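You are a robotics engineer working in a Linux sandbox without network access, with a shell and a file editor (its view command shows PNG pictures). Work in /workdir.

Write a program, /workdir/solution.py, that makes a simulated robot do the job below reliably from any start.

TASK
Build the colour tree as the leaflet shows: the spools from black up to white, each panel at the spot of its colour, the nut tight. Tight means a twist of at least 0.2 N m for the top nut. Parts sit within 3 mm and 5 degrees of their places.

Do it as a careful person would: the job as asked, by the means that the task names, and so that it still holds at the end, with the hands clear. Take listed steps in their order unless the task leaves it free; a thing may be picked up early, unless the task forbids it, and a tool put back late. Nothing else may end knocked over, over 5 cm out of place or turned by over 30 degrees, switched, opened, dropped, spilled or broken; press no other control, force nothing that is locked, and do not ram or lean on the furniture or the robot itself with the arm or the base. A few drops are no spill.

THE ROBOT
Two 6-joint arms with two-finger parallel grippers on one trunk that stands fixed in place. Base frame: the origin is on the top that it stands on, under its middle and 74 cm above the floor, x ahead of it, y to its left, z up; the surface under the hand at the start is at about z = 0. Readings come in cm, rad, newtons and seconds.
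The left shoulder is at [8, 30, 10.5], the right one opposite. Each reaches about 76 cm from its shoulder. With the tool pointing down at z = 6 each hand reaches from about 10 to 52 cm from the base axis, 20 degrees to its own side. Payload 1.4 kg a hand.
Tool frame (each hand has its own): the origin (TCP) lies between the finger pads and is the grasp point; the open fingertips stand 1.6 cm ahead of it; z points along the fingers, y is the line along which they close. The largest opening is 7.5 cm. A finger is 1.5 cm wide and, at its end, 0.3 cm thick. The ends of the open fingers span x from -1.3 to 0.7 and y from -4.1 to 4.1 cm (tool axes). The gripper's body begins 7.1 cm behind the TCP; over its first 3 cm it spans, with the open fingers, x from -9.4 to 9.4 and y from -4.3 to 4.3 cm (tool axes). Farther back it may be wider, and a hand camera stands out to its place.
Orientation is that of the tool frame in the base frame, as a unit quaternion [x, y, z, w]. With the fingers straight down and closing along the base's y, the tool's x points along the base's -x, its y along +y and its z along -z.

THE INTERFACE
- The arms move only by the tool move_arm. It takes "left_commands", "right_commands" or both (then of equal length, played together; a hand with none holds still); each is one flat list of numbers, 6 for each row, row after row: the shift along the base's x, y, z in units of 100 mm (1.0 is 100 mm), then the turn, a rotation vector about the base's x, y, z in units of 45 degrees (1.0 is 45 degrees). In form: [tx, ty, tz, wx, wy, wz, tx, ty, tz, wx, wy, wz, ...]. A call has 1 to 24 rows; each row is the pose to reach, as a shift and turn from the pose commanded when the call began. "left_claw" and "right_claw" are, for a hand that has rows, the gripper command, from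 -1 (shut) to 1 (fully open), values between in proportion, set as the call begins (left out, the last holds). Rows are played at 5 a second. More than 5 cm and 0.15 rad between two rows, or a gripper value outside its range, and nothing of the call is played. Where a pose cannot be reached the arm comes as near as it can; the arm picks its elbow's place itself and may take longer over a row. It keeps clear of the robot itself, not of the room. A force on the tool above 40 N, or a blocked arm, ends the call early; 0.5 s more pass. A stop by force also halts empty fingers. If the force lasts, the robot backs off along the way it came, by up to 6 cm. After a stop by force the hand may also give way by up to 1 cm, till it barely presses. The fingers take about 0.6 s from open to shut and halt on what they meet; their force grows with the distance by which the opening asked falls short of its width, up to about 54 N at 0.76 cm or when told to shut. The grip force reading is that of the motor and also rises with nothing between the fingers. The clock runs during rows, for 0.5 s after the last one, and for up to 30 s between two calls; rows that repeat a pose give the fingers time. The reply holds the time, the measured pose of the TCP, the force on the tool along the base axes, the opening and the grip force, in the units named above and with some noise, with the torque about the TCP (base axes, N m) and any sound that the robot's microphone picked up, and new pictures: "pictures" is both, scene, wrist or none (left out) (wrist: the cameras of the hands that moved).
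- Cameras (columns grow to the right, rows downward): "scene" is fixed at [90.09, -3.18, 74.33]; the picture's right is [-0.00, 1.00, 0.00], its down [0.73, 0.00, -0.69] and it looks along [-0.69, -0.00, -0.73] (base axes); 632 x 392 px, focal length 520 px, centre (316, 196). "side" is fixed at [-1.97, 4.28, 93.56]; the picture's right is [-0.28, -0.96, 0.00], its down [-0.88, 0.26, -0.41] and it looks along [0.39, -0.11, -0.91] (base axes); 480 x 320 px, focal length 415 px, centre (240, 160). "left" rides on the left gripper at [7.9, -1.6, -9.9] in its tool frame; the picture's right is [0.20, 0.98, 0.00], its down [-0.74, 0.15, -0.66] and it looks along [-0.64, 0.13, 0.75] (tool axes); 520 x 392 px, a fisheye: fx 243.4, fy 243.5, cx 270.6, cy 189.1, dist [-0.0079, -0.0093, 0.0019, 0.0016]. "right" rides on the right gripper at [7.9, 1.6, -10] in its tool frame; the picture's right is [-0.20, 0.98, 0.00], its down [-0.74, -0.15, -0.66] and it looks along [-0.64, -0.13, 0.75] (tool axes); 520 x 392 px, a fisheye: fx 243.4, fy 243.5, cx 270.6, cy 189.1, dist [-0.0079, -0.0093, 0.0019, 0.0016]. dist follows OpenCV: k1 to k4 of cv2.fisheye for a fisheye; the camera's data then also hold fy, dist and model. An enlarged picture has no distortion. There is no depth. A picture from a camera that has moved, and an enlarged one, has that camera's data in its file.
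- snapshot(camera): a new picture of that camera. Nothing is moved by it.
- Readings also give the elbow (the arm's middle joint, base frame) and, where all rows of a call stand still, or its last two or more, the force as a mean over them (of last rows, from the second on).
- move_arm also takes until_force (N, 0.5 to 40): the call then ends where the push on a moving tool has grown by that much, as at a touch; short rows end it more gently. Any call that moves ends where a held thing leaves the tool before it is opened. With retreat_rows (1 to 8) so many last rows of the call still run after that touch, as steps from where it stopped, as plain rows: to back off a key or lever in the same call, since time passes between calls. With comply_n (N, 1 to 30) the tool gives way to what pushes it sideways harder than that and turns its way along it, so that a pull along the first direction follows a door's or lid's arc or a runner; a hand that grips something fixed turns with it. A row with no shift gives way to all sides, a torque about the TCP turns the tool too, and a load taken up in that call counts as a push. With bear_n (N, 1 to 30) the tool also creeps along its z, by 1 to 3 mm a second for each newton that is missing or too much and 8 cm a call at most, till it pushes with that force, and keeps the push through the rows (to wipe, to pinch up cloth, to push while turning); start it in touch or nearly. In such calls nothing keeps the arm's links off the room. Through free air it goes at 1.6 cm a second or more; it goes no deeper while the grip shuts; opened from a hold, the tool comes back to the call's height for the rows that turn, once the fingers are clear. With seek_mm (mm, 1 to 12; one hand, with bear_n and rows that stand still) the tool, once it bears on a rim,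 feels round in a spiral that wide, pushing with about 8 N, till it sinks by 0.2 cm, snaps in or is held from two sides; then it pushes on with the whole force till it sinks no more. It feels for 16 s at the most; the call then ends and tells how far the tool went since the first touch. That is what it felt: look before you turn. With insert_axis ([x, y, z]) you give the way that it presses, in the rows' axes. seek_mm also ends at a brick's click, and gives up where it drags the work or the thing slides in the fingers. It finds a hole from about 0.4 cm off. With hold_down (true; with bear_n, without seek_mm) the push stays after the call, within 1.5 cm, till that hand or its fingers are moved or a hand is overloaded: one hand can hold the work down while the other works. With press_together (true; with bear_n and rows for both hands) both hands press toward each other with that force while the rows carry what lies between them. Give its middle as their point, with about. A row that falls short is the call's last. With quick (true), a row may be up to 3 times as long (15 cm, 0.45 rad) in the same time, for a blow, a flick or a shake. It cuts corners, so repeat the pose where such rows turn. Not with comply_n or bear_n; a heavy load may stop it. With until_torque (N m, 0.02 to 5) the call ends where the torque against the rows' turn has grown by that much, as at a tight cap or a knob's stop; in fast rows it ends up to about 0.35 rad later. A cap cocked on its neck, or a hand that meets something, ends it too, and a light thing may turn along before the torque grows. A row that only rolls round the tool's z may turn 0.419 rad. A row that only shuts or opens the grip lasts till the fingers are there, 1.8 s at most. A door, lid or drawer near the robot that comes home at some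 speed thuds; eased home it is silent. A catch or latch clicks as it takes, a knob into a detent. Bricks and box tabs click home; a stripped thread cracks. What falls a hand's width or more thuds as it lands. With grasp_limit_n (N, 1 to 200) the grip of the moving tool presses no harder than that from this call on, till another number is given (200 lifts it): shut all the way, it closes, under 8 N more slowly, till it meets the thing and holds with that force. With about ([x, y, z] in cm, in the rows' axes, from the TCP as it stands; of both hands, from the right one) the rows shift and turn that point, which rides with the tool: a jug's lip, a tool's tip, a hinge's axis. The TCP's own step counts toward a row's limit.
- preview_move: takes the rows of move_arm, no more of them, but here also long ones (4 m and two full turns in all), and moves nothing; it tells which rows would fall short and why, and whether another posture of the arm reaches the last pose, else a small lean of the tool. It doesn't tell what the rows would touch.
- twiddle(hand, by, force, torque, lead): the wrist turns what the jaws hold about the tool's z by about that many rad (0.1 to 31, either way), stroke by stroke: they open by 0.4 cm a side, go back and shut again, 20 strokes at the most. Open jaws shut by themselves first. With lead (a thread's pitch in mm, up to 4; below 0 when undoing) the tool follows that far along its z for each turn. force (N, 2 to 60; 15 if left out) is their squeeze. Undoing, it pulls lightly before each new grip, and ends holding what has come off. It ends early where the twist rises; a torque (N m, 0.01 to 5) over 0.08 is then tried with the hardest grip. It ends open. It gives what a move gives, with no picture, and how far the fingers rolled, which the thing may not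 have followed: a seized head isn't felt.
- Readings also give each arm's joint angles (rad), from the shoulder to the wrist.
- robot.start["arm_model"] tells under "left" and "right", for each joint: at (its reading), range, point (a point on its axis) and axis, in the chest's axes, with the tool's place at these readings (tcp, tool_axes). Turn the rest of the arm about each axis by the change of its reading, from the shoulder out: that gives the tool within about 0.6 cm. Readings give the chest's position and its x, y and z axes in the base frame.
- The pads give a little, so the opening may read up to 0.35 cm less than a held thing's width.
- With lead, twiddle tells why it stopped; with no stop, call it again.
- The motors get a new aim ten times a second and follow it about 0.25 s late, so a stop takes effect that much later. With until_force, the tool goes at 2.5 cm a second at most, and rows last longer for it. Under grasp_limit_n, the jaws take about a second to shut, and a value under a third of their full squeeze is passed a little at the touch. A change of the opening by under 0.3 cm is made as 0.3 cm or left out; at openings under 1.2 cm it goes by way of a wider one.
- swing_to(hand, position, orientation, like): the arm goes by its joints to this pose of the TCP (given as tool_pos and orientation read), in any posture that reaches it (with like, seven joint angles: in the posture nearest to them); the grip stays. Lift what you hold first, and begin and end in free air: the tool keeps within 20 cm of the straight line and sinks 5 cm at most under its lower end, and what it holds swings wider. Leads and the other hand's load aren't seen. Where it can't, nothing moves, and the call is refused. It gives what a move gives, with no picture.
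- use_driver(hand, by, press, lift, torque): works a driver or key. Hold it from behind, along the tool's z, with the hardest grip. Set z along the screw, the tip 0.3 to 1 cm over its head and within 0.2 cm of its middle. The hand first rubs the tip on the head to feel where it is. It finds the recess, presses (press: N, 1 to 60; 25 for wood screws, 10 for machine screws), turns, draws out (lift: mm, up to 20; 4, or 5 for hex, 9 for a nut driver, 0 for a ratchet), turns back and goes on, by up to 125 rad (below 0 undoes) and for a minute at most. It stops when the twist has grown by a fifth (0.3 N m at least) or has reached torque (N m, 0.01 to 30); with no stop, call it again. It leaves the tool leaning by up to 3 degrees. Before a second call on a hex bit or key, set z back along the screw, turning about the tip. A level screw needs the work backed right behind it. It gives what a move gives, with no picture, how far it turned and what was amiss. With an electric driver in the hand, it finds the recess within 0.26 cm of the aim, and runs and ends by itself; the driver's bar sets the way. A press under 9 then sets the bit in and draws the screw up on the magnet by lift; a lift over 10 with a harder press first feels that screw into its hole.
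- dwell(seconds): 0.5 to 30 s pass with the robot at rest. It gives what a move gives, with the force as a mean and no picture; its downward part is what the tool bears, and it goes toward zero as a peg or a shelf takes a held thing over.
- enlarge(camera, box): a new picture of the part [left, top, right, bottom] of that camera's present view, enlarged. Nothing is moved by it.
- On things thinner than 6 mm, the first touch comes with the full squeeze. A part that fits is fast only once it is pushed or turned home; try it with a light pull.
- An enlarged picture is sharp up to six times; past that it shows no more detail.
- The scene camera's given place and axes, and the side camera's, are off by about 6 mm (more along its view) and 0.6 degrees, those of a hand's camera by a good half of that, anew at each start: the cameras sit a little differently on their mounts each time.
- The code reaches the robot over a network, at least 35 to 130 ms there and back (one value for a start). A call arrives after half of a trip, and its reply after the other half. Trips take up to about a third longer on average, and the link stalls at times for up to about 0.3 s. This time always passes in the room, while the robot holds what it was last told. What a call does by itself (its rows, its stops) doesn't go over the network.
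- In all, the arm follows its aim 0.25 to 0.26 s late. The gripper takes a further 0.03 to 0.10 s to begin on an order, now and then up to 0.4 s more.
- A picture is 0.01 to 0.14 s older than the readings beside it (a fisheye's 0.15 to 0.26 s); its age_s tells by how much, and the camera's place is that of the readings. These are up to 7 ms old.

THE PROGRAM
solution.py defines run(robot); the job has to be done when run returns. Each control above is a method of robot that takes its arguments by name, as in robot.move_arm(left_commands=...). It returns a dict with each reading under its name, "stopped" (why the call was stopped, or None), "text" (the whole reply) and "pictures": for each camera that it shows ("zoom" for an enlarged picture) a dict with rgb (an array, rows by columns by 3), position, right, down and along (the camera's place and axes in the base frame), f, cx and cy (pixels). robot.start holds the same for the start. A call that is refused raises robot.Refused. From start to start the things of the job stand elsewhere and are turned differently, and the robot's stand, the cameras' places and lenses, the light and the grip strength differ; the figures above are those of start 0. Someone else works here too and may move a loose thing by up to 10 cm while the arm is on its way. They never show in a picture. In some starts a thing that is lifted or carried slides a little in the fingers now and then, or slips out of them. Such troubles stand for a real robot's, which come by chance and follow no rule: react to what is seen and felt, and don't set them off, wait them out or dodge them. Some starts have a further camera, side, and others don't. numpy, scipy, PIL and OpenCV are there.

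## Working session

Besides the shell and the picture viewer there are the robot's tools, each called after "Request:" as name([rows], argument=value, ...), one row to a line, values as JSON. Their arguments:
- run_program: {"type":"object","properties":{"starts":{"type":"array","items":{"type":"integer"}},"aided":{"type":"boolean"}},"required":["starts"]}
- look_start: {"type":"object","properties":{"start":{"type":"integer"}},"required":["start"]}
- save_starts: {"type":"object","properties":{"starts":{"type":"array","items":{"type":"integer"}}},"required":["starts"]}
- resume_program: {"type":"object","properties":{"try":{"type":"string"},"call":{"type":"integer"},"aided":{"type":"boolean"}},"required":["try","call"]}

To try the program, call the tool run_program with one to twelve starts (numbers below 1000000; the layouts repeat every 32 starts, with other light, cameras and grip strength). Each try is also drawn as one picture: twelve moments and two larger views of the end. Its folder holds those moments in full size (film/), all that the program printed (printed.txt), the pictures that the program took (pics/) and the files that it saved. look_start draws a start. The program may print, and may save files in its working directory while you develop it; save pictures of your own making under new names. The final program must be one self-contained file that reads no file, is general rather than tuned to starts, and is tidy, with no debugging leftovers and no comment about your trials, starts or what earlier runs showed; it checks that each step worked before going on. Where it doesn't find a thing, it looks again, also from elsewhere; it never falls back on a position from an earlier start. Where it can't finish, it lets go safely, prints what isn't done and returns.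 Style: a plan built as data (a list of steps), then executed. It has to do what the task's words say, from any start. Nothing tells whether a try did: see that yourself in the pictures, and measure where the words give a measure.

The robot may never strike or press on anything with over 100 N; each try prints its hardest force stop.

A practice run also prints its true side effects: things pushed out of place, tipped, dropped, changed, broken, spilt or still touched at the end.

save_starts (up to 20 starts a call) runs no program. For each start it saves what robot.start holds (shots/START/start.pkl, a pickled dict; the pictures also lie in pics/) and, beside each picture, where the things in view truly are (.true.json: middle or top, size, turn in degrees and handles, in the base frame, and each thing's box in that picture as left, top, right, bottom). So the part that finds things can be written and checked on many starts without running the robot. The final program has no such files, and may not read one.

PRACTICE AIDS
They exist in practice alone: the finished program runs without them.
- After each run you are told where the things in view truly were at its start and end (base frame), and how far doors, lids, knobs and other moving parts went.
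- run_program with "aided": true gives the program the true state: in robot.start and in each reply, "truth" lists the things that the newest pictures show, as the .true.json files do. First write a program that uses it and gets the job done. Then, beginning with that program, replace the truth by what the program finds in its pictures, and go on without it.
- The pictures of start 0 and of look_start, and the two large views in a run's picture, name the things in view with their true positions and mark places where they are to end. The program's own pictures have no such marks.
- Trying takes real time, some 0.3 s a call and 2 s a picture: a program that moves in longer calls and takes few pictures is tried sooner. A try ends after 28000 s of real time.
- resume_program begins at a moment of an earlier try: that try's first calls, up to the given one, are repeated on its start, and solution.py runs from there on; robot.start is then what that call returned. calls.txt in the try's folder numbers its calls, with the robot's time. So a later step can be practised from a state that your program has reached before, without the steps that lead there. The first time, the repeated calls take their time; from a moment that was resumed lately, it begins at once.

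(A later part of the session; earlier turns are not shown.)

```bash
cd /workdir && cat src/g_grasp.py
```

```text
# ---------------------------------------------------------------- choosing how to hold a part
# A hold is the tool's pose in the part's frame. A way is a few tool poses that must all be free.

YAW_STEP = 12 * DEG
YAWS = pose(R=np.array([rz(k * YAW_STEP) for k in range(30)]))
# The nut is turned in strokes that swing the leaning hand so far to each side.
SWING = 4 * YAW_STEP
TIP_ABOVE = dict(dict.fromkeys(SPOOLS, 0.25), disc=0.0, nut=0.2)
# The leans (degrees) that a hand can take close to the table.
LEANS = (-35, -28, -20, -10, 0, 15, 30, 40, 46)
PANEL_OPENING, PANEL_RELEASE = 3.0, 1.8
# How much wider than a turned part the fingers open: usually, and where it is narrow.
SLACK, TIGHT_SLACK = 2.2, 1.4
HAND_OVER_COST = 0.8


def by_edges(name, holds):
    return name in COLOURS and np.abs(holds[..., 0, 1]).max() > 0.7


def by_ends(holds):
    return np.abs(holds[..., 2, 1]).max() > 0.7


def thickness(name, hold):
    """How wide a part is between the fingers."""
    if name in RADIUS:
        return HEIGHT[name] if by_ends(hold) else 2 * RADIUS[name]
    return 2 * hold[0, 3] + TAB_W if by_edges(name, hold) else THICK


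def opening_for(name, holds=np.eye(4), slack=SLACK):
    if name in RADIUS:
        return min(FULL_OPENING, thickness(name, holds) + slack)
    return FULL_OPENING if by_edges(name, holds) else PANEL_OPENING


def leaning(tilt, z):
    """The tool leaning by so many degrees from straight down, with its fingertips' lowest corner at the height z."""
    R = ry(np.pi - tilt * DEG)
    return pose(z * Z - R @ (np.interp(tilt, (-12, 10), (-0.7, 0.6)), 0, FINGERTIP), R)


def round_holds(name):
    """Holds with the fingertips just over the table, leaning more or less."""
    return np.array([leaning(tilt, TIP_ABOVE[name]) for tilt in (10, 18, 25, 31, 37, 42, 0, -12, -24, -35)])


def loose_holds(name, T):
    """Sets of holds on a turned part that lies at T any way up, each with its worth:
    across its axis or, if it is on its side, by its two ends; low down, or higher up."""
    floor, on_side = corners(name, T)[:, 2].min(), abs(T[2, 2]) < 0.3
    for ends, share in itertools.product(range(1 + on_side), (0.17, 0.7)):
        x, y, z = at(T, HEIGHT[name] / 2 * Z if ends else middle_of(name))
        below = pose((x, y, floor), rz(heading(T[:3, 2]) + ends * np.pi / 2))
        hands = np.array([leaning(tilt, share * (z - floor)) for tilt in LEANS])
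        holds = inv(T) @ below @ YAWS[::len(YAWS) // 2 if tipped(T) else 1] @ hands[:, None]
        yield holds.reshape(-1, 4, 4), 0.5 * ends - 1.3 * share


def outcomes(name, holds):
    """If a turned part is set down by these holds with the hand at each of its leans:
    the part's axes, the tilt at which it then comes to rest, and what that is worth."""
    axes = np.array([leaning(tilt, 0)[:3, :3] for tilt in LEANS]) @ holds[..., None, :3, :3].swapaxes(-1, -2)
    tilt = np.arccos((axes[..., 2, 2] if name == 'nut' else np.abs(axes[..., 2, 2])).clip(-1, 1))
    rest = np.radians(RESTS[name])[np.abs(tilt[..., None] - np.radians(RESTS[name])).argmin(-1)]
    return axes, rest, -1.3 * rest - 3.2 * np.abs(tilt - rest)


def backed(tools, distance):
    """Where the tool stands before it moves in to a hold, and after it has let go."""
    return tools @ pose(-distance * Z)


@functools.lru_cache
def panel_holds(colour):
    """Holds with both pads well on the panel's faces, and what each is worth for pushing it home."""
    upper = itertools.product((-60, -45, -30, -15, 0, 8, 15, 22, 30, 37, 45, 60, 75),
                              np.arange(-1, 4, 0.8), (13, 12.3, 11.4, 10.4, 9.3, 8.2, 7.1))
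    lower = itertools.product((-135, -90, 90, 135, 180), (-0.5, 1.5), (1.5, 3, 5, 8))
    holds = np.array([pose((x, 0, z), ry(np.pi - a * DEG) @ rz(roll))
                      for a, x, z in (*upper, *lower) for roll in (0, np.pi)])
    pads = at(holds, [(0, 0, 1.3), (-1.1, 0, 0.2), (0.5, 0, 0.2), (0, 0, -0.3)])
    on_face = (clearance(pads[:, :, None], 0, SHAPE[colour]) < 0.01).all(-1)
    body = hand_solids(PANEL_OPENING, 0)[4:] + [box((6, -3, -13), (11, 3, -8))]
    balls = load_balls(colour)
    free = clearance(at(np.linalg.inv(holds), balls[:, :3]), balls[:, 3], body) > 1.3
    holds = holds[on_face & free]
    depth = (clearance(at(holds, [(-0.5, 0, -1.3), (-0.5, 0, -2.2)])[:, :, None], 0, SHAPE[colour]) < 0.01).sum(-1)
    return holds, 0.08 * depth - 0.1 * (np.abs(holds[:, 0, 3]) - 0.5).clip(0)


@functools.lru_cache
def edge_holds(colour):
    """Holds across a panel's narrower rows, for when its faces are out of reach, and what each is worth."""
    holds, worth = [], []
    for (low, high), side, roll in itertools.product(panel_boxes(colour), (-90, 90), (-90, 90)):
        width = high[0] - low[0]
        balls = hand_balls(width + 0.8, 0)
        for z in np.arange(low[2] + 0.6, high[2] - 0.5, 0.6) if width < FULL_OPENING - 1 else ():
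            face = pose((low[0] + width / 2, 0, z), rx(side * DEG) @ rz(roll * DEG))
            flush = [(leaning(tilt, -0.35), -abs(tilt) / 80) for tilt in (-24, -18, -12, 0, 10, 20, 30)]
            deep = [(pose(R=ry(np.pi - tilt * DEG)) @ pose((0.2, 0, -0.8)), 0.3) for tilt in range(-75, 76, 15)]
            for hold, value in flush + deep:
                if clearance(at(face @ hold, balls[:, :3]), balls[:, 3], SHAPE[colour]) > 0.2:
                    holds.append(face @ hold)
                    worth.append(value - 0.04 * abs(z - 6))
    return np.array(holds), np.array(worth)


def beside(colour, hold, holds):
    """For each of the holds on a panel's faces, whether a second hand has room there while one hand is at `hold`."""
    balls = hand_balls(PANEL_OPENING, 0)
    hand = hand_solids(opening_for(colour, hold), 0) + [box((6, -3, -13), (10.5, 3, -8.3))]
    return clearance(at(inv(hold) @ holds, balls[:, :3]), balls[:, 3], hand, 1.3) > 1.1


@functools.lru_cache
def hold_pairs(colour):
    holds = panel_holds(colour)[0]
    return np.array([beside(colour, hold, holds) for hold in holds])


def merit(arm, ways, solids, opening):
    """For each way, how comfortably the arm follows it: up to 1.5, or -inf if it cannot."""
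    q = posture(arm.base(), np.stack(np.broadcast_arrays(*ways), -3))
    room = arm.room(q).min(-1) / 0.12
    free, off = np.zeros(room.shape), np.zeros(room.shape)
    if (room > 0).any():
        free[room > 0] = arm.clearance(q[room > 0], solids, opening).min(-1)
        off[room > 0] = arm.clearance(q[room > 0], arm.keep_out(), opening).min(-1)
    least = np.minimum(room, free)
    worth = least.clip(0, 1) + 0.06 * room.clip(0, 4) + 0.1 * free.clip(0, 2.5) - 0.08 * (3 - off).clip(0)
    return np.where(least > 0.05, worth, -np.inf)


def best_pick(scene, name, T, holds, merits):
    """The arm and hold of the highest merit that the controller allows, rather not like one tried at that place."""
    merits, tools = np.reshape(merits, (2, -1)), T @ holds
    for _ in range(40):
        worth = merits.copy()
        for side, tool in scene.tried[name]:
            apart = norm(tools[:, :3] - tool[:3], axis=1) @ (1, 1, 1, 0.1)
            worth[side] -= 0.7 * np.exp(-(apart / 0.7) ** 2)
        side, k = np.unravel_index(worth.argmax(), worth.shape)
        if np.isinf(worth[side, k]):
            break
        scene.tried[name].append((side, tools[k]))
        scene.arms[1 - side].park()
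        if scene.arms[side].allowed(approach(name, T, holds[k]), tools[k]):
            return scene.arms[side], holds[k]
        merits[side, k] = -np.inf
    raise Cramped('no hand can reach it')


def obstacles(arm, name):
    return arm.scene.things(name) + arm.scene.fixtures


def approach(name, T, holds):
    """From where the hand looks at a part at T before it moves in: its fingers are clear of the part there."""
    if name not in COLOURS:
        return shifted(backed(T @ holds, 3), 3 * Z)
    distances = np.arange(5, 12.0)
    tips = at(holds[..., None, :, :] @ pose(-distances[:, None] * Z), [(0, 0, FINGERTIP), (-2, 0, 0), (-4, 0, -2), (-6, 0, -4)])
    return T @ holds @ pose(-distances[(clearance(tips, 0, SHAPE[name]) > 1.8).argmax(-1)][..., None] * Z)


def pick_merit(arm, name, T, holds, slack=SLACK):
    """The merit of taking a part at T by each of the holds. Only the fingertips may touch the table."""
    tools, opening = T @ holds, opening_for(name, holds, slack)
    merits = merit(arm, [approach(name, T, holds), tools, shifted(tools, 3 * Z)], obstacles(arm, name), opening)
    balls = hand_balls(opening, arm.camera_y)
    heights = at(tools, balls[:, :3])[..., 2] - balls[:, 3]
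    return np.where((heights > np.interp(balls[:, 2], (-6, 1), (0.7, -0.45))).all(-1), merits, -np.inf)


def slot_entry(slot):
    """Where a panel begins its way into the slot: above it and a little away from the trunk."""
    return slot @ pose((1.5, 0, FOOT_H - SLOT_FLOOR + 1.3))


def slot_merit(arm, colour, holds):
    slot = arm.scene.place_of(colour)
    ways = [slot_entry(slot) @ holds, shifted(slot @ holds, 2.9 * Z), slot @ holds, backed(slot @ holds, 3.5)]
    return merit(arm, ways, obstacles(arm, colour) + [TABLE], PANEL_RELEASE)


def rod_merit(arm, name, holds):
    """For each hold, and each turn of the part about the rod."""
    tools = arm.scene.lying['foot'] @ YAWS @ holds[..., None, :, :]
    ways = [shifted(tools, z * Z) for z in (ROD_TOP + 1.8, max(SEAT[name], 12.2))]
    solids = [s for s in obstacles(arm, name) if norm(s.centre[:2] - arm.scene.lying['foot'][:2, 3]) > 0.5]
    merits = merit(arm, ways, solids, opening_for(name))
    return minimum_filter1d(merits, 2 * round(SWING / YAW_STEP) + 1, mode='wrap') if name == 'nut' else merits


def panel_values(scene, colour, hand_overs):
    """For each arm and hold, how good the best way into the slot is, with so many hand-overs at most."""
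    holds, worth = panel_holds(colour)
    values = np.array([slot_merit(arm, colour, holds) + worth for arm in scene.arms])
    for _ in range(hand_overs):
        passed = np.where(hold_pairs(colour), values[::-1, None], -np.inf).max(-1)
        values = np.maximum(values, np.minimum(passed, 1.5) + 0.5 * worth - HAND_OVER_COST)
    return values


def hemmed_in(scene, colour):
    """Whether a panel that is still to be built in lies where no hand has room to take it."""
    if colour not in scene.lying or scene.placed(colour):
        return False
    merits = (pick_merit(arm, colour, straightened(scene.lying[colour]), holds)
              for holds, _ in (panel_holds(colour), edge_holds(colour)) for arm in scene.arms)
    return not any(np.isfinite(merit).any() for merit in merits)


def choose_panel_pick(scene, colour):
    """The arm and hold for a panel: by its faces if they can be reached, else by its edges."""
    T, holds = straightened(scene.lying[colour]), panel_holds(colour)[0]
    with contextlib.suppress(Cramped):
        picks = np.array([pick_merit(arm, colour, T, holds) for arm in scene.arms])
        for hand_overs in (0, 3):
            total = picks + panel_values(scene, colour, hand_overs)
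            if total.max() > 3 - HAND_OVER_COST:
                break
        return best_pick(scene, colour, T, holds, total)
    holds, worth = edge_holds(colour)
    return best_pick(scene, colour, T, holds, [pick_merit(arm, colour, T, holds) + worth for arm in scene.arms])


def choose_meeting(giver, taker):
    """The taker's hold on the giver's panel, and the panel's pose in free air for the hand-over."""
    scene, colour, given = giver.scene, giver.load, inv(giver.grip)
    holds = panel_holds(colour)[0]
    values = np.where(beside(colour, given, holds), panel_values(scene, colour, 2)[scene.arms.index(taker)], -np.inf)
    rng, n = scene.dice, 5000
    places = pose(rng.uniform((20, -14, 24), (38, 14, 38), (n, 3)), Rotation.random(n, rng).as_matrix()) @ pose(-7 * Z)
    solids = scene.things() + scene.fixtures
    gives = merit(giver, [places @ given, approach(colour, places, given)], solids, opening_for(colour, given))
    places, gives = places[gives > 1.2], gives[gives > 1.2]
    for _ in range(min(200, np.isfinite(values).sum())):
        k = values.argmax()
        takes = merit(taker, [places @ holds[k], approach(colour, places, holds[k])], solids, PANEL_OPENING)
        total = gives + takes - 0.01 * places[:, 2, 3]
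        for j in np.argsort(-total)[:min(8, (takes > 1.1).sum())]:
            other = giver.solids(colour, posture(giver.base(), places[j] @ given))
            way = np.array([places[j] @ holds[k], approach(colour, places[j], holds[k])])
            if taker.clearance(posture(taker.base(), way), other, PANEL_OPENING).min() > 0.6:
                return holds[k], places[j]
        values -= 0.4 * (norm(holds[:, :3, :3] - holds[k, :3, :3], axis=(1, 2)) < 0.01)
        values[k] = -np.inf
    raise Trouble('there is no way to hand it over')


def round_values(scene, name, T):
    """For each arm and hold of a turned part at T: the merit of the pick, and that of the whole way to the rod."""
    holds = round_holds(name)
    picks = np.array([pick_merit(arm, name, T, YAWS @ holds[:, None]) for arm in scene.arms])
    return picks, picks + [rod_merit(arm, name, holds).max(-1, keepdims=True) for arm in scene.arms]


def choose_round_pick(scene, name):
    """The arm and hold for a turned part. A pick that does not lead to the rod costs a second one."""
    picks, totals = round_values(scene, name, scene.lying[name])
    second = max(rod_merit(arm, name, round_holds(name)).max() for arm in scene.arms) - HAND_OVER_COST
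    holds = (YAWS @ round_holds(name)[:, None]).reshape(-1, 4, 4)
    return best_pick(scene, name, scene.lying[name], holds, np.maximum(totals, picks + second))


def choose_loose_pick(scene, name):
    """The arm and hold for a turned part that is toppled or cramped, rather one by which it can be set upright."""
    T, sets = scene.lying[name], list(loose_holds(name, scene.lying[name]))
    merits = [pick_merit(arm, name, T, holds, TIGHT_SLACK) + outcomes(name, holds)[2].max(-1) + worth
              for arm in scene.arms for holds, worth in sets]
    return best_pick(scene, name, T, np.concatenate([holds for holds, _ in sets]), merits)


def free_places(scene, name):
    """Upright poses on the open table, where either hand has room to come by."""
    points = np.array(list(itertools.product(range(16, 46, 3), range(-44, 45, 4), [0])), float)
    room = clearance(points[:, None] + Z, RADIUS.get(name, 7), scene.things(name) + scene.fixtures, 6)
    return pose(points[room > min(4.5, room.max() - 1)])


def choose_drag(scene, name):
    """The arm, the hold of its shut fingertips on top of a part, and the way along which to draw that into the open."""
    T, balls, solids = scene.lying[name], load_balls(name), obstacles(scene.arms[0], name)
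    middles = at(T, panel_boxes(name).mean(1) if name in COLOURS else [middle_of(name)])
    columns = middles[:, None] + np.arange(0, 3, 0.05)[:, None] * Z
    tops = middles + 0.05 * (clearance(columns[:, :, None], 0, moved(SHAPE[name], T)) > 0).argmax(1)[:, None] * Z
    hands = YAWS @ np.array([leaning(tilt, 0) for tilt in (-42, *LEANS, 54)])[:, None]
    tools = (pose(tops)[:, None, None] @ hands).reshape(-1, 4, 4)
    ways = 5 * YAWS[:, :3, 0]
    walls = [solid for solid in solids if solid.corners[:, 2].max() > corners(name, T)[:, 2].min() + 0.5]
    room = clearance(at(T, balls[:, :3]) + np.linspace(0, ways, 6)[:, :, None], balls[:, 3], walls)
    worth = room[-1] - 0.5 * norm(tops.mean(0) + ways[:, None] - free_places(scene, name)[:, :3, 3], axis=-1).min(1)
    worth[room.min(0) < min(room[0, 0], 0.3) - 0.1] = -np.inf
    for k in np.argsort(-worth)[:min(6, np.isfinite(worth).sum())]:
        way = [approach(name, T, inv(T) @ tools), *(shifted(tools, step) for step in np.linspace(0, ways[k], 3))]
        with contextlib.suppress(Cramped):
            merits = [merit(arm, way, solids + [TABLE], 0) - 0.1 * norm(tools[:, :3, 3] - tops.mean(0), axis=1)
                      for arm in scene.arms]
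            return *best_pick(scene, name, T, inv(T) @ tools, merits), ways[k]
    raise Cramped('no hand can reach it')
```

```bash
cd /workdir && cat src/h_skills.py
```

```text
# ---------------------------------------------------------------- looking at a thing

def grip_doubt(arm):
    """A held part lies flat between the pads, but it may have slid or turned along them."""
    tool = arm.tool()
    return doubt(arm.held(), [0.4, 0.15, 0.4], np.radians([1, 4, 1]), tool[:3, 3], tool[:3, :3])


def look(cameras, name, T, own):
    """The fit of a part that is believed to be at T, give or take `own`, by the cameras that have it in sight."""
    points = corners(name, T)
    sightings = [(camera.pictures(points), camera.doubt(T)) for camera in cameras if camera.sight(points, name) > 0.4]
    return agree(sightings, model_of(name), T, own, cameras[0].scene.blockers(name))


def locate(arm, name, T, own):
    """The pose of a part as a hand near it has it. The hand sees a panel edge-on, so other cameras help."""
    helped = look(arm.scene.fixed, name, T, own) if name in COLOURS else Fit(T, own)
    views = arm.pictures(corners(name, helped.T))
    found = fit(views, model_of(name), helped.T, arm.doubt(helped.T) + helped.cov, arm.scene.blockers(name))
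    if not (found.good or helped.good and found.support > 0.3 and found.count > 100):
        raise Trouble('it is not where it was')
    return found.T


def gripping(arm):
    return abs(arm.width() - arm.span) < 0.25


def check_width(arm):
    if not gripping(arm):
        raise Trouble('it is not between the fingers')


def check_grip(arm):
    """Makes sure that the part is still in the hand, and measures how it lies there."""
    check_width(arm)
    with contextlib.suppress(Trouble):
        arm.grip = inv(arm.tool()) @ locate(arm, arm.load, arm.held(), grip_doubt(arm))
    return arm.held()


def post_observer(arm, name, T, points, novelty=0.0):
    """Brings a hand's camera to where it sees these points of a part at T, and a panel from the side."""
    q, eyes = arm.vantages(points.mean(0), 20, 55, 0.35)
    solids = arm.scene.things(name) + arm.scene.other(arm).solids(name)
    way = at(inv(T), eyes)
    worth = np.abs(unit(way)[:, 1]).clip(0, 0.6) - 0.01 * norm(way, axis=1)
    worth += novelty * norm(eyes - arm.aimed().eye, axis=1).clip(0, 20)
    seen = np.array([1 - hidden(points, eye, solids).mean() for eye in eyes])
    if seen.any():
        arm.travel(q[np.argmax(seen + worth)], margin=3.5)


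def review_grip(arm):
    """Measures with the other hand's help how a part lies in the hand, where it may have slid far."""
    other, name, T = arm.scene.other(arm), arm.load, arm.held()
    post_observer(other, name, T, corners(name, T))
    found = look([other, *arm.scene.fixed], name, T, 10 * grip_doubt(arm) + arm.doubt(T))
    other.park()
    arm.grip = inv(arm.tool()) @ locate(arm, name, found.T, found.cov)


def measure(name, T, cov, focus, cameras):
    """Where a part near T is against the foot, by each of the cameras that sees the focus points."""
    scene, sightings = cameras[0].scene, []
    foot = scene.lying['foot']
    for camera in cameras:
        if camera is scene.holder(name) or camera.sight(focus, name) > 0.3:
            regions = [np.r_[corners(name, T), corners('foot', foot)], corners(name, T)]
            views = camera.pictures(*regions, *[focus] * (not np.array_equal(focus, regions[1])))
            anchor = views and camera.register(views)
            if anchor:
                depth = np.r_[0, 0, 0, 0.004 * (T[:3, 3] - views[0].eye)]
                sightings.append((views, carried(anchor.cov, foot, T) + doubt(T, 0.02, 0.1 * DEG) + np.outer(depth, depth)))
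    found = agree(sightings, model_of(name), T, cov, scene.blockers(name))
    if not found.good:
        raise Trouble('the cameras do not see it where it should be')
    return found.T


def watch(arm, focus, helpers):
    """Measures where the held part is."""
    check_width(arm)
    T = measure(arm.load, arm.held(), grip_doubt(arm) + arm.doubt(arm.held()), focus, [arm, *helpers])
    arm.grip = inv(arm.tool()) @ T
    return T


# ---------------------------------------------------------------- taking a part

def squeeze(arm, name, hold, force):
    arm.span = thickness(name, hold) - 0.1
    if abs(arm.jaws(0, grasp_limit_n=force) - arm.span) > 0.3:
        raise Trouble('the fingers did not get hold of it')


def close_on(arm, name, T, hold):
    arm.settle(approach(name, T, hold) @ pose(Z) if name in COLOURS else backed(T @ hold, 3), 0.3)
    arm.settle(T @ hold, 0.2, 1.3 * DEG)
    squeeze(arm, name, hold, 200 if name in COLOURS else 35)
    arm.load, arm.grip = name, inv(arm.tool()) @ T


def slot_is_empty(arm, T):
    """Whether the slot of a stand lies open at T, as far as any camera can tell."""
    scene, model, told = arm.scene, model_of('empty slot'), []
    for camera in (arm, *scene.fixed):
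        if len(Samples(camera.aimed(), model, T, scene.blockers()).uv) > 10:
            views = camera.pictures(at(T, 1.6 * Z + 2.5 * BEVELS))
            own = doubt(T, [0.3, 0.3, 0.05], np.radians([0.1, 0.1, 2]))
            told.append(fit(views, model, T, camera.doubt(T) + own, scene.blockers()).support > 0.5)
            if told[-1]:
                break
    return any(told) or not told


def draw_out(arm, T):
    """Pulls a panel out of its stand, which is light and comes along if the tab is canted."""
    for cant in (0, 2, -2):
        tool = T @ pose(R=rx(cant * DEG)) @ inv(arm.grip)
        if cant:
            arm.settle(tool, 0.3)
        arm.glide(shifted(tool, 3.5 * Z), 0.4)
        if slot_is_empty(arm, T):
            return
        arm.glide(shifted(tool, 0.6 * Z), 0.4)
        if arm.strained():
            return arm.glide(shifted(tool, 3.5 * Z))
        arm.glide(tool)
    let_go(arm, T)
    raise Trouble('it sticks in its stand')


def grasp(arm, name, hold, slack=SLACK):
    scene, T = arm.scene, arm.scene.lying[name]
    own = resting_doubt(name, T, 0.6)
    scene.misses[name] += 1
    arm.jaws(opening_for(name, hold, slack))
    if name in COLOURS:
        post_observer(arm, name, T, corners(name, T))
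        found = look([arm], name, T, resting_doubt(name, T, 1.2))
        if found.count > 80 and (not found.good or norm(gap(found.T, T)[3:]) > 2):
            raise Trouble('it is not where it was')
        T, own = found.T, found.cov + doubt(T, 0.2, 0.3 * DEG)
    arm.go(approach(name, straightened(T), hold))
    scene.lying[name] = locate(arm, name, T, own)
    close_on(arm, name, straightened(scene.lying[name]), hold)
    del scene.tried[name], scene.misses[name]


def take(arm, name, hold, slack=SLACK):
    grasp(arm, name, hold, slack)
    T = straightened(arm.scene.lying.pop(name))
    if name in COLOURS and standing(T):
        draw_out(arm, T)
    else:
        arm.glide(shifted(arm.tool(), 3.5 * Z), 0.6)
    check_grip(arm)


def hand_over(giver):
    name, taker = giver.load, giver.scene.other(giver)
    for _ in range(3):
        hold, place = choose_meeting(giver, taker)
        giver.go(place @ inv(giver.grip))
        if norm(gap(check_grip(giver), place)[3:]) < 1:
            break
    taker.jaws(PANEL_OPENING)
    taker.go(approach(name, giver.held(), hold))
    T = locate(taker, name, giver.held(), giver.doubt(giver.held()) + grip_doubt(giver))
    close_on(taker, name, T, hold)
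    giver.load = None
    giver.jaws(opening_for(name, inv(giver.grip)))
    giver.glide(approach(name, giver.held(), inv(giver.grip)))
    giver.park()
    return taker


# ---------------------------------------------------------------- putting a part in its place

STROKE, HOVER = 1.3, 0.35
# Where a part is tried, one place after another, from where the cameras see its mouth.
TAPS = 0.12 * np.array([(0, 0), (0, 1), (0, -1), (0, 2), (0, -2), (1.2, 0.5), (-1.2, -0.5), (1.2, -1.5), (-1.2, 1.5),
                        (0, 3), (0, -3)])


def stroke(arm, aim):
    """Lifts the hand and lowers it to an aim, always alike, so that the joints' friction and play act alike."""
    arm.slide(aim, STROKE * np.array([0.6, 0.9, 0.9, 0.7, 0.5, 0.3, 0.15, 0.05, 0, 0]))


def steer(arm, T):
    """Mends the aim, stroke by stroke, until the readings have the held part at T."""
    for count in range(4):
        miss = gap(T, arm.held())
        askew = norm(miss[:3]) > 1.3 * DEG
        if norm(miss[3:5]) < 0.04 + 0.015 * count and abs(miss[5]) < 0.12 and not askew:
            return
        aim = swung(arm.aim, miss[:3] * askew, (arm.aim @ arm.grip)[:3, 3])
        stroke(arm, shifted(aim, miss[3:] * (0.7 if count else 0.9)))


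def taps(arm, T, push, *sights):
    """Sets the held part over the mouth T of its place and pushes it down, again and again at nearby spots.
    After each push it tells by how much the hand was held back."""
    arm.glide(shifted(T, STROKE * Z) @ inv(arm.grip), keep=0)
    aim = shifted(arm.aim, -0.75 * STROKE * Z)
    for offset in TAPS:
        hover = T @ pose((*offset, HOVER))
        stroke(arm, aim)
        steer(arm, hover)
        for _ in range(3):
            believed = arm.held()
            surprise = norm(gap(watch(arm, *sights), believed)[3:])
            steer(arm, hover)
            if surprise < 0.15:
                break
        aim, before = arm.aim, arm.held()[2, 3]
        arm.slide(aim, np.linspace(0, -HOVER - push, 7)[1:])
        yield HOVER + push - (before - arm.held()[2, 3])
        arm.slide(arm.aim, [0.5, 1.0, 1.5])
    raise Trouble('it does not go in')


def enter(arm, T, *sights):
    """Taps the held part on the mouth T of its place until it sinks in freely."""
    next(lag for lag in taps(arm, T, 0.65, *sights) if lag < 0.26)
    arm.grip = inv(arm.tool()) @ shifted(T, (arm.held()[2, 3] - T[2, 3]) * Z)


def let_go(arm, T, opening=None):
    arm.jaws(opening or opening_for(arm.load, inv(arm.grip)))
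    arm.scene.lying[arm.load], arm.load = T, None
    arm.withdraw()


def play_of(name, place):
    """The doubt about a part that has been let go at its place."""
    return doubt(place, [0.05, 0.05, 0.3], np.radians([2, 1, 0.6] if name in COLOURS else 0.3), axes=place[:3, :3])


def inspect(scene, name):
    """Measures a part that has been let go on the tree, with a hand's camera brought near if need be."""
    T = scene.place_of(name)
    points, side = corners(name, T), int(T[1, 3] < scene.lying['foot'][1, 3] + 0.01)
    scene.built.discard(name)
    for observer in (None, scene.arms[side], scene.arms[1 - side]):
        if observer:
            scene.other(observer).park()
            post_observer(observer, name, T, points, novelty=0.02)
        with contextlib.suppress(Trouble):
            if observer or max(arm.sight(points, name) for arm in scene.arms) > 0.5:
                scene.lying[name] = measure(name, T, play_of(name, T), points, scene.arms + scene.fixed)
                return scene.lying[name]
    raise Trouble('it is not to be seen in its place')


def sits_well(scene, name, within=0.24):
    T = inv(scene.place_of(name)) @ inspect(scene, name)
    off = at(T, middle_of(name)) - middle_of(name)
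    well = norm(off) < within and abs(off[2]) < 0.2 and norm(rotvec(T[:3, :3])) < 4.5 * DEG
    if well:
        scene.built.add(name)
    return well


def rod_axis(arm, name, hold):
    """The foot's frame, turned about the rod so that the hold suits the arm best."""
    return arm.scene.lying['foot'] @ YAWS[rod_merit(arm, name, hold).argmax()]


def bring_over_tip(arm, tip):
    """Brings the held part over the rod's tip, and tells what to watch there and with which cameras."""
    sights = at(tip, 0.5 * Z + 1.2 * BEVELS), arm.scene.fixed
    arm.go(shifted(tip, 1.8 * Z) @ inv(arm.grip))
    watch(arm, *sights)
    return sights


def put_on_rod(arm):
    scene, name = arm.scene, arm.load
    axis = rod_axis(arm, name, inv(arm.grip))
    tip = shifted(axis, ROD_TOP * Z)
    enter(arm, tip, *bring_over_tip(arm, tip))
    heights = np.arange(ROD_TOP - 0.8, SEAT[name] + 0.15, -0.2)
    tools = np.array([shifted(axis, z * Z) @ inv(arm.grip) for z in heights])
    q = posture(arm.base(), tools)
    good = (arm.room(q) > 0) & (arm.clearance(q, scene.things() + [TABLE], opening_for(name)) > 0.3)
    last = np.argmin(np.r_[good, False]) - 1
    for k in range(last % 10, last + 1, 10):
        arm.glide(tools[k])
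    let_go(arm, scene.place_of(name))


def sway(arm, slot):
    """How far to the side the middle of the panel between the open fingers lies from its place, if that is seen."""
    name = arm.load
    arm.pause()
    with contextlib.suppress(Trouble):
        T = measure(name, slot, play_of(name, slot), corners(name, slot), [arm, *arm.scene.fixed])
        return at(inv(slot) @ T, middle_of(name))[1]
    return 0


def press_home(arm):
    """Pushes the held panel to its slot's floor and lets it go.
    The slot has play, so the panel may tip against one wall; then it is gripped and let go anew."""
    slot, things = arm.scene.place_of(arm.load), arm.scene.things()
    arm.slide(arm.aim, np.linspace(0, slot[2, 3] - arm.held()[2, 3] - 0.15, 6)[1:])
    opening = next((width for width in (PANEL_OPENING, 2.6, 2.2)
                    if arm.clearance(arm.joints()[None], things, width)[0] > 0.5), PANEL_RELEASE)
    for _ in range(8):
        arm.jaws(opening)
        aside = sway(arm, slot)
        if abs(aside) < 0.15:
            break
        arm.slide(shifted(arm.aim, -0.25 * aside * slot[:3, 1]), [0.3, 0.6, 0.3, 0, 0])
        arm.jaws(0)
    let_go(arm, slot, opening)


def put_in_slot(arm):
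    scene, name = arm.scene, arm.load
    slot = scene.place_of(name)
    mouth = shifted(slot, (FOOT_H - SLOT_FLOOR) * Z)
    focus = at(mouth, list(itertools.product((-1.9, 0, 1.9), (-0.4, 0.4), (0.1, 1.5))))
    arm.go(slot_entry(slot) @ inv(arm.grip))
    post_observer(scene.other(arm), name, slot, focus)
    sights = focus, [scene.other(arm)] + scene.fixed
    watch(arm, *sights)
    enter(arm, mouth, *sights)
    press_home(arm)


def true_up(scene, colour):
    """Takes hold of a panel again while it leans in its slot or stands too high, as far as a hand gets at it."""
    slot, (holds, worth) = scene.place_of(colour), panel_holds(colour)
    for _ in range(3):
        if sits_well(scene, colour):
            return
        merits = [pick_merit(arm, colour, slot, holds) + slot_merit(arm, colour, holds) + worth for arm in scene.arms]
        try:
            arm, hold = best_pick(scene, colour, slot, holds, merits)
        except Cramped:
            break
        grasp(arm, colour, hold)
        press_home(arm)
    if not sits_well(scene, colour):
        if not sits_well(scene, colour, within=0.5):
            raise Trouble('it does not sit in its place')
        print(f'The {colour} panel is in its slot, but leans against one wall of it.')


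# ---------------------------------------------------------------- bringing a part within reach

def set_down(arm, places):
    """Lowers the held part to the table at the best of these resting poses, and lets it go."""
    name, hold = arm.load, inv(arm.grip)
    places = places.reshape(-1, 4, 4)
    merits = pick_merit(arm, name, places, hold) - 0.01 * norm(places[:, :3, 3] - arm.held()[:3, 3], axis=1)
    if not np.isfinite(merits).any():
        raise Trouble('there is no free place for it')
    T = places[merits.argmax()]
    arm.scene.other(arm).park()
    arm.go(shifted(T, 3 * Z) @ hold)
    arm.settle(shifted(T, 0.1 * Z) @ hold, 0.2)
    let_go(arm, T)


def put_aside(arm):
    """Sets the held turned part down in the open. If it is toppled, the hand leans so as to turn it toward upright."""
    scene, name = arm.scene, arm.load
    axes, tilts, worth = outcomes(name, inv(arm.grip))
    places = (free_places(scene, name)[:, None] @ YAWS).reshape(-1, 4, 4)
    ease = np.minimum(*(pick_merit(arm, name, places, leaning(LEANS[k], 1)) for k in (0, -1)))
    ease -= 0.02 * norm(places[:, :3, 3] - arm.held()[:3, 3], axis=1)
    turns = np.array([pose(R=rz(a * DEG)) for a in ((-90, 90) if by_ends(inv(arm.grip)) else (0,))])
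    places = (places[np.argsort(-ease)[:30], None] @ turns).reshape(-1, 4, 4)
    places = places @ np.array([grounded(name, R) for R in axes])[:, None]
    best = (worth + pick_merit(arm, name, places, inv(arm.grip)).max(1)).argmax()
    set_down(arm, places[best])
    T = scene.lying[name]
    rest = grounded(name, rz(heading(T[:3, 2])) @ ry(tilts[best]))
    scene.lying[name] = shifted(rest, at(T, middle_of(name)) * (1, 1, 0))


def move_aside(scene, name):
    arm, hold = choose_loose_pick(scene, name)
    take(arm, name, hold, TIGHT_SLACK)
    put_aside(arm)


def drag_out(scene, name):
    """Presses the shut fingertips lightly on a part and draws it out of its corner."""
    arm, hold, way = choose_drag(scene, name)
    T = scene.lying[name]
    scene.fallen.add(name)
    scene.misses[name] += 1
    arm.jaws(0)
    arm.go(approach(name, T, hold))
    T = locate(arm, name, T, resting_doubt(name, T, 0.6))
    arm.settle(shifted(T @ hold, 0.7 * Z), 0.2)
    for _ in range(8):
        arm.slide(arm.aim, [-0.25, -0.25])
        if arm.force()[2] > 8:
            break
    arm.glide(shifted(arm.tool(), way), 0.4)
    scene.lying[name] = shifted(T, way)
    del scene.tried[name], scene.misses[name]
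    arm.glide(shifted(arm.tool(), 0.8 * Z), keep=0)
    arm.withdraw()
    survey(scene)


# ---------------------------------------------------------------- the nut

PITCH, NUT_GRIP, TWIST = 0.125, 35, 0.3


def swing(arm, axis, z, hold, end, **options):
    """Takes the hand round the rod to one end of a stroke, in step with a nut at the height z."""
    now = heading((inv(axis) @ arm.tool() @ inv(hold))[:3, 0])
    angles = np.linspace(now, end, int(abs(end - now) / 0.11) + 2)[1:]
    arm.play(posture(arm.base(), np.array([axis @ pose(z * Z, rz(a)) @ hold for a in angles])), **options)


def start_on_thread(arm):
    """Sets the held nut on the rod's tip and gives it its first stroke."""
    axis = rod_axis(arm, 'nut', inv(arm.grip))
    tip = axis @ pose(ROD_TOP * Z, rz(SWING))
    sights = bring_over_tip(arm, tip)
    next(lag for lag in taps(arm, tip, 0.45, *sights) if watch(arm, *sights)[2, 3] < tip[2, 3] - 0.035)
    z = arm.held()[2, 3]
    arm.scene.lying['nut'], arm.load = shifted(axis, z * Z), None
    swing(arm, axis, z - 0.15, inv(arm.grip), -SWING)
    arm.jaws(opening_for('nut'))
    arm.withdraw()


def nut_height(arm, z):
    """The height of the nut on its thread, which is thought to be z."""
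    scene = arm.scene
    T = shifted(scene.lying['foot'], z * Z)
    scene.built.discard('nut')
    scene.lying['nut'] = measure('nut', T, doubt(T, [0.03, 0.03, 0.3], 0.3 * DEG), corners('nut', T), [arm, *scene.fixed])
    return scene.lying['nut'][2, 3] - scene.lying['foot'][2, 3]


def screw_down(arm, hold):
    """Turns the nut stroke by stroke, until it is down and the twist has stopped two strokes running."""
    axis, opening = rod_axis(arm, 'nut', hold), opening_for('nut')
    first = axis @ pose(R=rz(SWING)) @ hold
    arm.jaws(opening)
    arm.go(shifted(backed(first, 3), (ROD_TOP + 1) * Z))
    z, stops = nut_height(arm, np.clip(arm.scene.lying['nut'][2, 3], SEAT['nut'], ROD_TOP)), 0
    arm.settle(shifted(first, z * Z), 0.2)
    for count in range(45):
        squeeze(arm, 'nut', hold, NUT_GRIP)
        try:
            swing(arm, axis, z - 0.1, hold, -SWING, until_torque=TWIST)
            stops, z = 0, z - PITCH * SWING / np.pi
        except Stopped:
            stops += 1
        arm.jaws(opening)
        if stops or count % 4 == 3:
            z = nut_height(arm, z)
        if stops > 1:
            if z > SEAT['nut'] + 0.1:
                raise Trouble('it jams before it is down')
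            arm.scene.built.add('nut')
            return arm.withdraw()
        swing(arm, axis, z, hold, SWING)
    raise Trouble('it does not get tight')
```

```bash
cd /workdir && cat src/f_arm.py
```

```text
# ---------------------------------------------------------------- cameras and arms

class Trouble(Exception):
    """Something did not go as meant; the step may be tried again."""


class Stopped(Trouble):
    """A move ended early."""


class Cramped(Trouble):
    """No hand has room at a part."""


class Scene:
    """Where the things are believed to be, and the robot's latest readings."""

    def __init__(self, robot):
        self.robot, self.readings = robot, robot.start
        self.lying = {}
        self.found_in, self.stands = {}, []
        self.built = set()
        self.fallen = set()
        self.tried, self.misses = collections.defaultdict(list), collections.Counter()
        self.fixtures = FIXTURES + UNKNOWN + [leaflet_zone(60, -60)]
        self.dice = np.random.default_rng(0)
        self.arms = [Arm(self, side) for side in BASES]
        self.fixed = [Camera(self, name) for name in ('side', 'scene') if name in robot.start['pictures']]

    def other(self, arm):
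        return self.arms[arm is self.arms[0]]

    def holder(self, name):
        return next((arm for arm in self.arms if arm.load == name), None)

    def things(self, without=None):
        """The solids of all that is on the table; without the foot is also without what is on it."""
        left_out = {without} | (self.built if without == 'foot' else set())
        solids = [s for name, T in self.lying.items() if name not in left_out for s in moved(SHAPE[name], T)]
        return solids + self.stands

    def place_of(self, name):
        foot = self.lying['foot']
        return slot_pose(foot, name) if name in COLOURS else shifted(foot, SEAT[name] * Z)

    def placed(self, name):
        """Whether a part was left at its place on the tree, though it may not sit well there."""
        return name in self.lying and norm(gap(self.lying[name], self.place_of(name))[3:5]) < 1.3

    def set_foot(self, T):
        for name in self.built:
            self.lying[name] = T @ inv(self.lying['foot']) @ self.lying[name]
        self.lying['foot'] = T

    def fence(self, *more):
        """Keeps the arms to the part of the table on which the work lies."""
        middle, ys = self.lying['foot'][1, 3], [T[1, 3] for T in self.lying.values()]
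        left, right = max(62, max(ys) + 17), min(-62, min(ys) - 17)
        robot = pose(np.mean([gap(arm.base(), arm.nominal)[3:] * (1, 1, 0) for arm in self.arms], 0))
        self.fixtures = [*moved(FIXTURES, robot), leaflet_zone(middle + 33, middle - 33), *more,
                         box((-20, left, 0), (90, 120, 28)), box((-20, -120, 0), (90, right, 28))]

    def tree(self):
        return tree_model({name: inv(self.lying['foot']) @ self.lying[name] for name in self.built})

    def blockers(self, without=None):
        """All that may hide something from a camera."""
        return self.things(without) + [s for arm in self.arms for s in arm.solids(without)]


class Camera:
    """A fixed camera. The errors of its given place are learned from sightings of the foot."""
    USUAL = np.zeros(6)
    SPREAD = np.r_[[0.8 * DEG] * 3, [1.3] * 3]
    WOBBLE = 0.02, 0.02 * DEG

    def __init__(self, scene, name):
        self.scene, self.name = scene, name
        self.lens = View(scene.robot.start['pictures'][name])
        self.errors = self.USUAL
        self.cov = np.diag(self.SPREAD ** 2)

    def given(self):
        return self.lens.given

    def place(self, errors):
        return nudged(self.given(), errors)

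    def aimed(self):
        """The camera's geometry as it stands now, without a new picture."""
        self.lens.T = self.place(self.errors)
        return self.lens

    def slopes(self, T):
        """How each error would seem to nudge a thing at T."""
        now = self.place(self.errors)
        steps = 1e-4 * np.eye(len(self.errors))
        return np.array([gap(now @ inv(self.place(self.errors + e)) @ T, T) for e in steps]).T / 1e-4

    def doubt(self, T):
        slopes = self.slopes(T)
        return slopes @ self.cov @ slopes.T + doubt(T, *self.WOBBLE, pivot=self.aimed().eye)

    def sight(self, points, name):
        """The share of these points on a part that the camera sees."""
        lens = self.aimed()
        in_view = lens.holds(lens.pixel(points)) & ((points - lens.eye) @ lens.T[:3, 2] > 1)
        return np.mean(in_view & ~hidden(points, lens.eye, self.scene.blockers(name)))

    def picture(self, frame=None):
        """The whole view, or an enlarged part (left, top, right, bottom) of it."""
        if frame is None:
            picture = self.scene.robot.snapshot(camera=self.name)['pictures'][self.name]
        else:
            picture = self.scene.robot.enlarge(camera=self.name, box=[int(v) for v in frame])['pictures']['zoom']
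        return View(picture, self.place(self.errors) @ inv(self.given()))

    def close_up(self, points, border=6):
        """An enlarged picture of the points, or None if they are out of view."""
        lens = self.aimed()
        uv = lens.pixel(points[(points - lens.eye) @ lens.T[:3, 2] > 1])
        if not lens.holds(uv).any():
            return None
        half = np.maximum(np.ptp(uv, axis=0) / 2 + border, lens.size / 14)
        middle = (uv.min(0) + uv.max(0)) / 2
        return self.picture(np.r_[(middle - half).clip(0, lens.size), (middle + half).clip(0, lens.size)])

    def pictures(self, *regions):
        """An enlarged picture of each set of points that is in view."""
        return [view for view in (self.close_up(points, 12) for points in regions) if view]

    def register(self, views):
        """Finds the foot in the views, learns from it, and sets the views true to it."""
        foot = self.scene.lying['foot']
        prior = self.doubt(foot)
        found = fit(views, self.scene.tree(), foot, prior, self.scene.blockers('foot'))
        if found.support < 0.36 or found.count < 60:
            return None
        step, self.cov = learned(self.cov, self.slopes(foot), prior, found, gap(found.T, foot))
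        self.errors = self.errors + step
        self.cov += np.diag((0.02 * self.SPREAD) ** 2)
        for view in views:
            view.T = foot @ inv(found.T) @ view.T
        return found


class Arm(Camera):
    """An arm with its hand camera. Its errors: joint offsets, sag, its base and the camera's mount."""
    USUAL = np.r_[np.radians([0, 0.35, 0, 0, 0, 0,  0, -0.45, -0.15, -0.65, -1.1, -1.5,  0, -1.1, 0]), 0, 0, -0.2, [0] * 6]
    SPREAD = np.r_[np.radians([0.5, 0.5, 0.4, 2.8, 1.6, 2.8,  0.1, 0.15, 0.15, 0.3, 0.3, 0.3,  0.35, 0.4, 1.2]), 2, 1.6, 0.2,
                   [0.3 * DEG] * 3, [0.3] * 3]
    WOBBLE = 0.08, 0.15 * DEG

    def __init__(self, scene, side):
        super().__init__(scene, side)
        self.nominal = pose(BASES[side])
        self.aim = self.reading()
        self.mount = inv(self.aim) @ self.lens.given
        self.camera_y = round(self.mount[1, 3], 1)
        self.load, self.grip, self.span = None, None, None

    # ----- where the arm is

    def reading(self):
        readings = self.scene.readings
        return pose(readings[self.name + '_tool_pos'], Rotation.from_quat(readings[self.name + '_orientation']).as_matrix())

    def width(self):
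        return self.scene.readings[self.name + '_gripper_width']

    def force(self):
        return self.scene.readings[self.name + '_contact_force']

    def strained(self):
        """Whether the hand bears on something."""
        return norm(self.force()) > 11 or norm(gap(self.aim, self.reading())[3:]) > 1.8

    def bias(self, q, errors):
        """By how much the joints lie from their readings: an offset, and a sag under the hand's weight."""
        frames = chain(self.nominal, q)
        hand = frames[-1][..., :3, :] @ [-3, 0, -10, 1]
        levers = np.stack([np.cross(F[..., :3, axis], hand - F[..., :3, 3])[..., 2] for F, axis in zip(frames, AXES)], -1)
        return errors[:6] + errors[6:12] * levers / (0.7 * LEVERS)

    def given(self):
        return self.reading() @ self.mount

    def place(self, errors):
        q = posture(self.nominal, self.reading())
        tool = chain(nudged(self.nominal, errors[12:18]), q + self.bias(q, errors))[-1]
        return tool @ nudged(self.mount, errors[18:])

    def base(self):
        return nudged(self.nominal, self.errors[12:18])

    def joints(self, T=None):
        """The true posture now, or that to which a commanded pose leads."""
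        q = posture(self.nominal, self.reading() if T is None else T)
        return q + self.bias(q, self.errors)

    def tool(self):
        return chain(self.base(), self.joints())[-1]

    def held(self):
        return self.tool() @ self.grip

    def solids(self, without=None, q=None):
        frames = chain(self.base(), self.joints() if q is None else q)
        opening = self.width() + (0.7 if without == self.load and without in RADIUS else 0)
        solids = moved(hand_solids(round(opening, 1), self.camera_y), frames[-1])
        solids += [solid.moved(frames[k]) for k, solid in LINK_SOLIDS] + [CAMERA_BOX.moved(frames[-1] @ self.mount)]
        return solids + (moved(SHAPE[self.load], self.held()) if self.load not in (None, without) else [])

    def pictures(self, *regions):
        return [self.picture()] + super().pictures(*regions)

    # ----- where it can go

    def limits(self):
        low, high = LOW + self.errors[:6].clip(0) + 0.03, HIGH + self.errors[:6].clip(None, 0) - 0.03
        return np.maximum(low, [-2, -0.75, 0.55, -2, -2, -3]), np.minimum(high, [2, 2, 2.8, 2, 2, 3])

    def room(self, q):
        """How far a posture, or each of a stack, lies from the nearest joint limit."""
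        low, high = self.limits()
        return np.minimum(q - low, high - q).min(-1)

    def clearance(self, q, solids, opening=None, cargo=None):
        """The gap to the solids in each posture; cargo is a name with its poses in the tool frame."""
        frames = chain(self.base(), q)
        opening = round(self.width() if opening is None else opening, 1)
        groups = [(frames[k], balls) for k, balls in LINK_BALLS] + [(frames[-1], hand_balls(opening, self.camera_y))]
        if cargo:
            groups.append((frames[-1] @ cargo[1], load_balls(cargo[0])))
        points = np.concatenate([at(T, balls[:, :3]) for T, balls in groups], -2)
        return clearance(points, np.concatenate([balls[:, 3] for _, balls in groups]), solids)

    def surroundings(self):
        return self.scene.things() + self.scene.other(self).solids() + self.scene.fixtures + [TABLE]

    def keep_out(self):
        return moved(KEEP_OUT, self.base() @ inv(self.nominal))

    def allowed(self, near, T):
        """Whether the controller would let the arm travel to the pose `near`, and on to T with room to spare."""
        with contextlib.suppress(Trouble, self.scene.robot.Refused):
            route = self.route(posture(self.base(), near))
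            ends = [posture(self.base(), shifted(end, 0.5 * np.array([X, Y, -X, -Y]))) for end in (T @ pose(-3 * Z), T)]
            aims = self.aims(np.concatenate([route[::-(len(route) // 16 + 1)][::-1], *ends]))
            return 'short' not in self.scene.robot.preview_move(**self.rows(aims))['text']

    # ----- moving

    def aims(self, postures):
        return chain(self.nominal, postures - self.bias(postures, self.errors))[-1]

    def rows(self, aims):
        steps = np.array([gap(T, self.aim) for T in aims])
        for before, w in zip(steps[:, :3], steps[1:, :3]):
            w -= 2 * np.pi * unit(w) * (norm(w - before) > 4)
        return {self.name + '_commands': np.c_[steps[:, 3:] / 10, steps[:, :3] / (45 * DEG)].ravel().tolist()}

    def send(self, aims, **options):
        """Plays commanded poses, with further ones between those that lie too far apart."""
        aims = [T for A, B in zip([self.aim, *aims], aims) for T in between(A, B, 4.5, 0.14)]
        for first in range(0, len(aims), 24):
            before, part = self.aim, aims[first:first + 24]
            reply = self.scene.readings = self.scene.robot.move_arm(**self.rows(part), **options)
            self.aim = self.reading()
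            if reply['stopped']:
                raise Stopped(f"the {self.name} arm was {reply['stopped']}")
            if 'out of reach' in reply['text']:
                self.retrace([before, *part])
                raise Trouble(f'the {self.name} arm fell short')
            self.aim = part[-1]

    def retrace(self, trail):
        """Steps back along the trail in a single row, as the controller may bar the pose where an arm fell short."""
        for T in [T for T in trail if norm(gap(T, self.aim) * [32, 32, 32, 1, 1, 1]) < 4.5][:1]:
            self.scene.readings = self.scene.robot.move_arm(**self.rows([T, T]))
            self.aim = self.reading() if 'out of reach' in self.scene.readings['text'] else T

    def play(self, postures, rest=1, **options):
        self.send(self.aims(np.concatenate([postures] + [postures[-1:]] * rest)), **options)

    def slide(self, aim, heights):
        self.send([shifted(aim, z * Z) for z in heights])

    def pause(self):
        self.send([self.aim])

    def jaws(self, opening, **options):
        self.send([self.aim] * 2, **{self.name + '_claw': 2 * min(opening / FULL_OPENING, 1) - 1}, **options)
        return self.width()

    def glide(self, T, step=1.0, keep=1.0, **options):
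        """Moves the tool straight to T. The command keeps this share of its present lead over the arm."""
        lead = self.joints(self.aim) - self.joints()
        q = posture(self.base(), between(self.tool(), T, step, min(0.11, step / 12)))
        if self.room(q[-1]) < -0.03:
            raise Trouble(f'the {self.name} arm cannot reach')
        self.play(q + lead * np.linspace(1, keep, len(q) + 1)[1:, None], **options)

    def settle(self, T, within, angle=1.0 * DEG):
        """Corrects until the tool is at T, or until it meets something just short of it."""
        for _ in range(5):
            now = self.tool()
            miss, askew = gap(T, now)[3:], norm(gap(T, now)[:3]) > angle
            if norm(miss) < within and not askew:
                return
            self.glide(T if askew else shifted(now, miss))
            if self.strained():
                self.glide(self.tool(), keep=0.4)
                if norm(gap(T, self.tool())[3:]) > 0.8:
                    raise Trouble(f'something is in the way of the {self.name} hand')
                return

    def route(self, goal, margin=2.5):
        """Postures that lead to a goal clear of everything, and lie closer together where it is narrow."""
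        if self.room(goal) < -0.03:
            raise Trouble(f'the {self.name} arm cannot reach')
        start, solids, barred = self.joints(), self.surroundings(), self.keep_out()
        cargo = self.load and (self.load, self.grip)
        ends = self.clearance(np.array([start, goal]), solids, cargo=cargo)
        least = self.clearance(np.array([start, goal]), barred).min() - 0.3
        for wide in (margin, margin / 2, 0.6):
            def free(q):
                away = norm((q[:, None] - [start, goal]) * LEVERS, axis=-1)
                need = np.minimum(wide, (ends - 0.2 + 0.06 * (wide - 0.5) * away).min(-1))
                return (self.clearance(q, solids, cargo=cargo) > need) & (self.clearance(q, barred) > min(least, 0.4 * wide))
            path = plan_path(start, goal, free, *self.limits())
            if path:
                break
        else:
            raise Trouble(f'the {self.name} arm has no free path')
        rows = []
        for a, b in zip(path, path[1:]):
            fine = np.linspace(a, b, 60)
            tools = chain(self.base(), fine)[-1]
            steps = np.array([gap(B, A) for A, B in zip(tools, tools[1:])])
            size = np.maximum(norm(steps[:, 3:], axis=1), 30 * norm(steps[:, :3], axis=1))
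            pace = (self.clearance(fine[1:], solids, cargo=cargo) + 0.3).clip(1.0, 3.6)
            clock = np.r_[0, np.cumsum(np.maximum(size / pace, np.abs(b - a).max() / 59 / 0.12))]
            ticks = np.linspace(0, clock[-1], int(clock[-1]) + 2)[1:]
            rows += [a + (b - a) * share for share in np.interp(ticks, clock, np.linspace(0, 1, 60))] + [b]
        return np.array(rows)

    def travel(self, goal, **options):
        self.play(self.route(goal, **options))

    def go(self, T):
        self.travel(posture(self.base(), T))

    def withdraw(self):
        """Draws the open hand away from what is near it, in a few straight legs: backward if it can."""
        scene, T = self.scene, self.tool()
        solids = scene.things() + scene.other(self).solids() + [TABLE]
        least = min(self.clearance(self.joints()[None], self.surroundings())[0] - 0.2, 0.8)
        steps = np.arange(0, 11, 0.7)
        for _ in range(4):
            back = -T[:3, 2]
            ways = unit(np.array([back, Z + 2 * back, Z + back, 2 * Z + back, Z, *BEVELS @ T[:3, :3].T]))
            pitched = np.array([[T @ pose(R=ry(rate * s * DEG)) for s in steps] for rate in (0, -2.5, 2.5)])
            tools = pose(ways[:, None] * steps[:, None]) @ pitched[:, None]
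            q = posture(self.base(), tools)
            free = self.clearance(q, solids)
            clear = np.minimum(free, self.clearance(q, scene.fixtures)) > least
            open_way = np.cumprod((self.room(q) > -0.03) & clear, axis=-1) > 0
            cost = 0.015 * steps + 0.03 * np.arange(len(ways)).clip(0, 8)[:, None] + np.array([0, 0.2, 0.2])[:, None, None]
            worth = free.clip(None, 2.6) + 0.05 * (tools[..., :3, 3] - T[:3, 3]) @ (back + Z) * (free < 2) - cost
            best = np.unravel_index(np.where(open_way, worth, -9).argmax(), worth.shape)
            T = tools[best]
            if best[-1]:
                self.glide(T, 0.8)
            if free[best] > 2 or not best[-1]:
                return

    def park(self):
        """Draws the hand back and up, out of the other hand's way."""
        q = np.array([0.5 * np.sign(self.nominal[1, 3]), -0.6, 1.5, 1.2, 0, 0])
        if np.abs(self.joints() - q).max() > 0.15:
            self.travel(q)

    def rise(self):
        """Lifts the hand straight up from its start, leaning it outward as far as that needs."""
        T, outward, path = self.tool(), -rz(self.joints()[0]) @ Y, []
        for up in np.arange(1, 15, 1.5):
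            q = posture(self.base(), np.array([shifted(swung(T, a * DEG * outward, T[:3, 3]), up * Z) for a in range(60)]))
            path.append(q[np.argmax(self.room(q) > 0)])
        self.play(np.array(path), rest=0)

    def vantages(self, point, near, far, steep):
        """Free postures in which the hand's camera looks down at the point, and the camera's places."""
        rng, n = self.scene.dice, 30000
        R = Rotation.random(n, rng).as_matrix()
        sight = np.einsum('nij,nj->ni', R, unit(rng.uniform((-0.55, -0.5, 1), (0.55, -0.15, 1), (n, 3))))
        down = sight[:, 2] < -steep
        eyes = point - sight[down] * rng.uniform(near, far, (down.sum(), 1))
        q = posture(self.base(), pose(eyes, R[down]) @ inv(self.mount))
        good = np.flatnonzero(self.room(q) > 0.1)
        if len(good):
            good = good[self.clearance(q[good], self.surroundings(), cargo=self.load and (self.load, self.grip)) > 3.5]
        return q[good], eyes[good]
```

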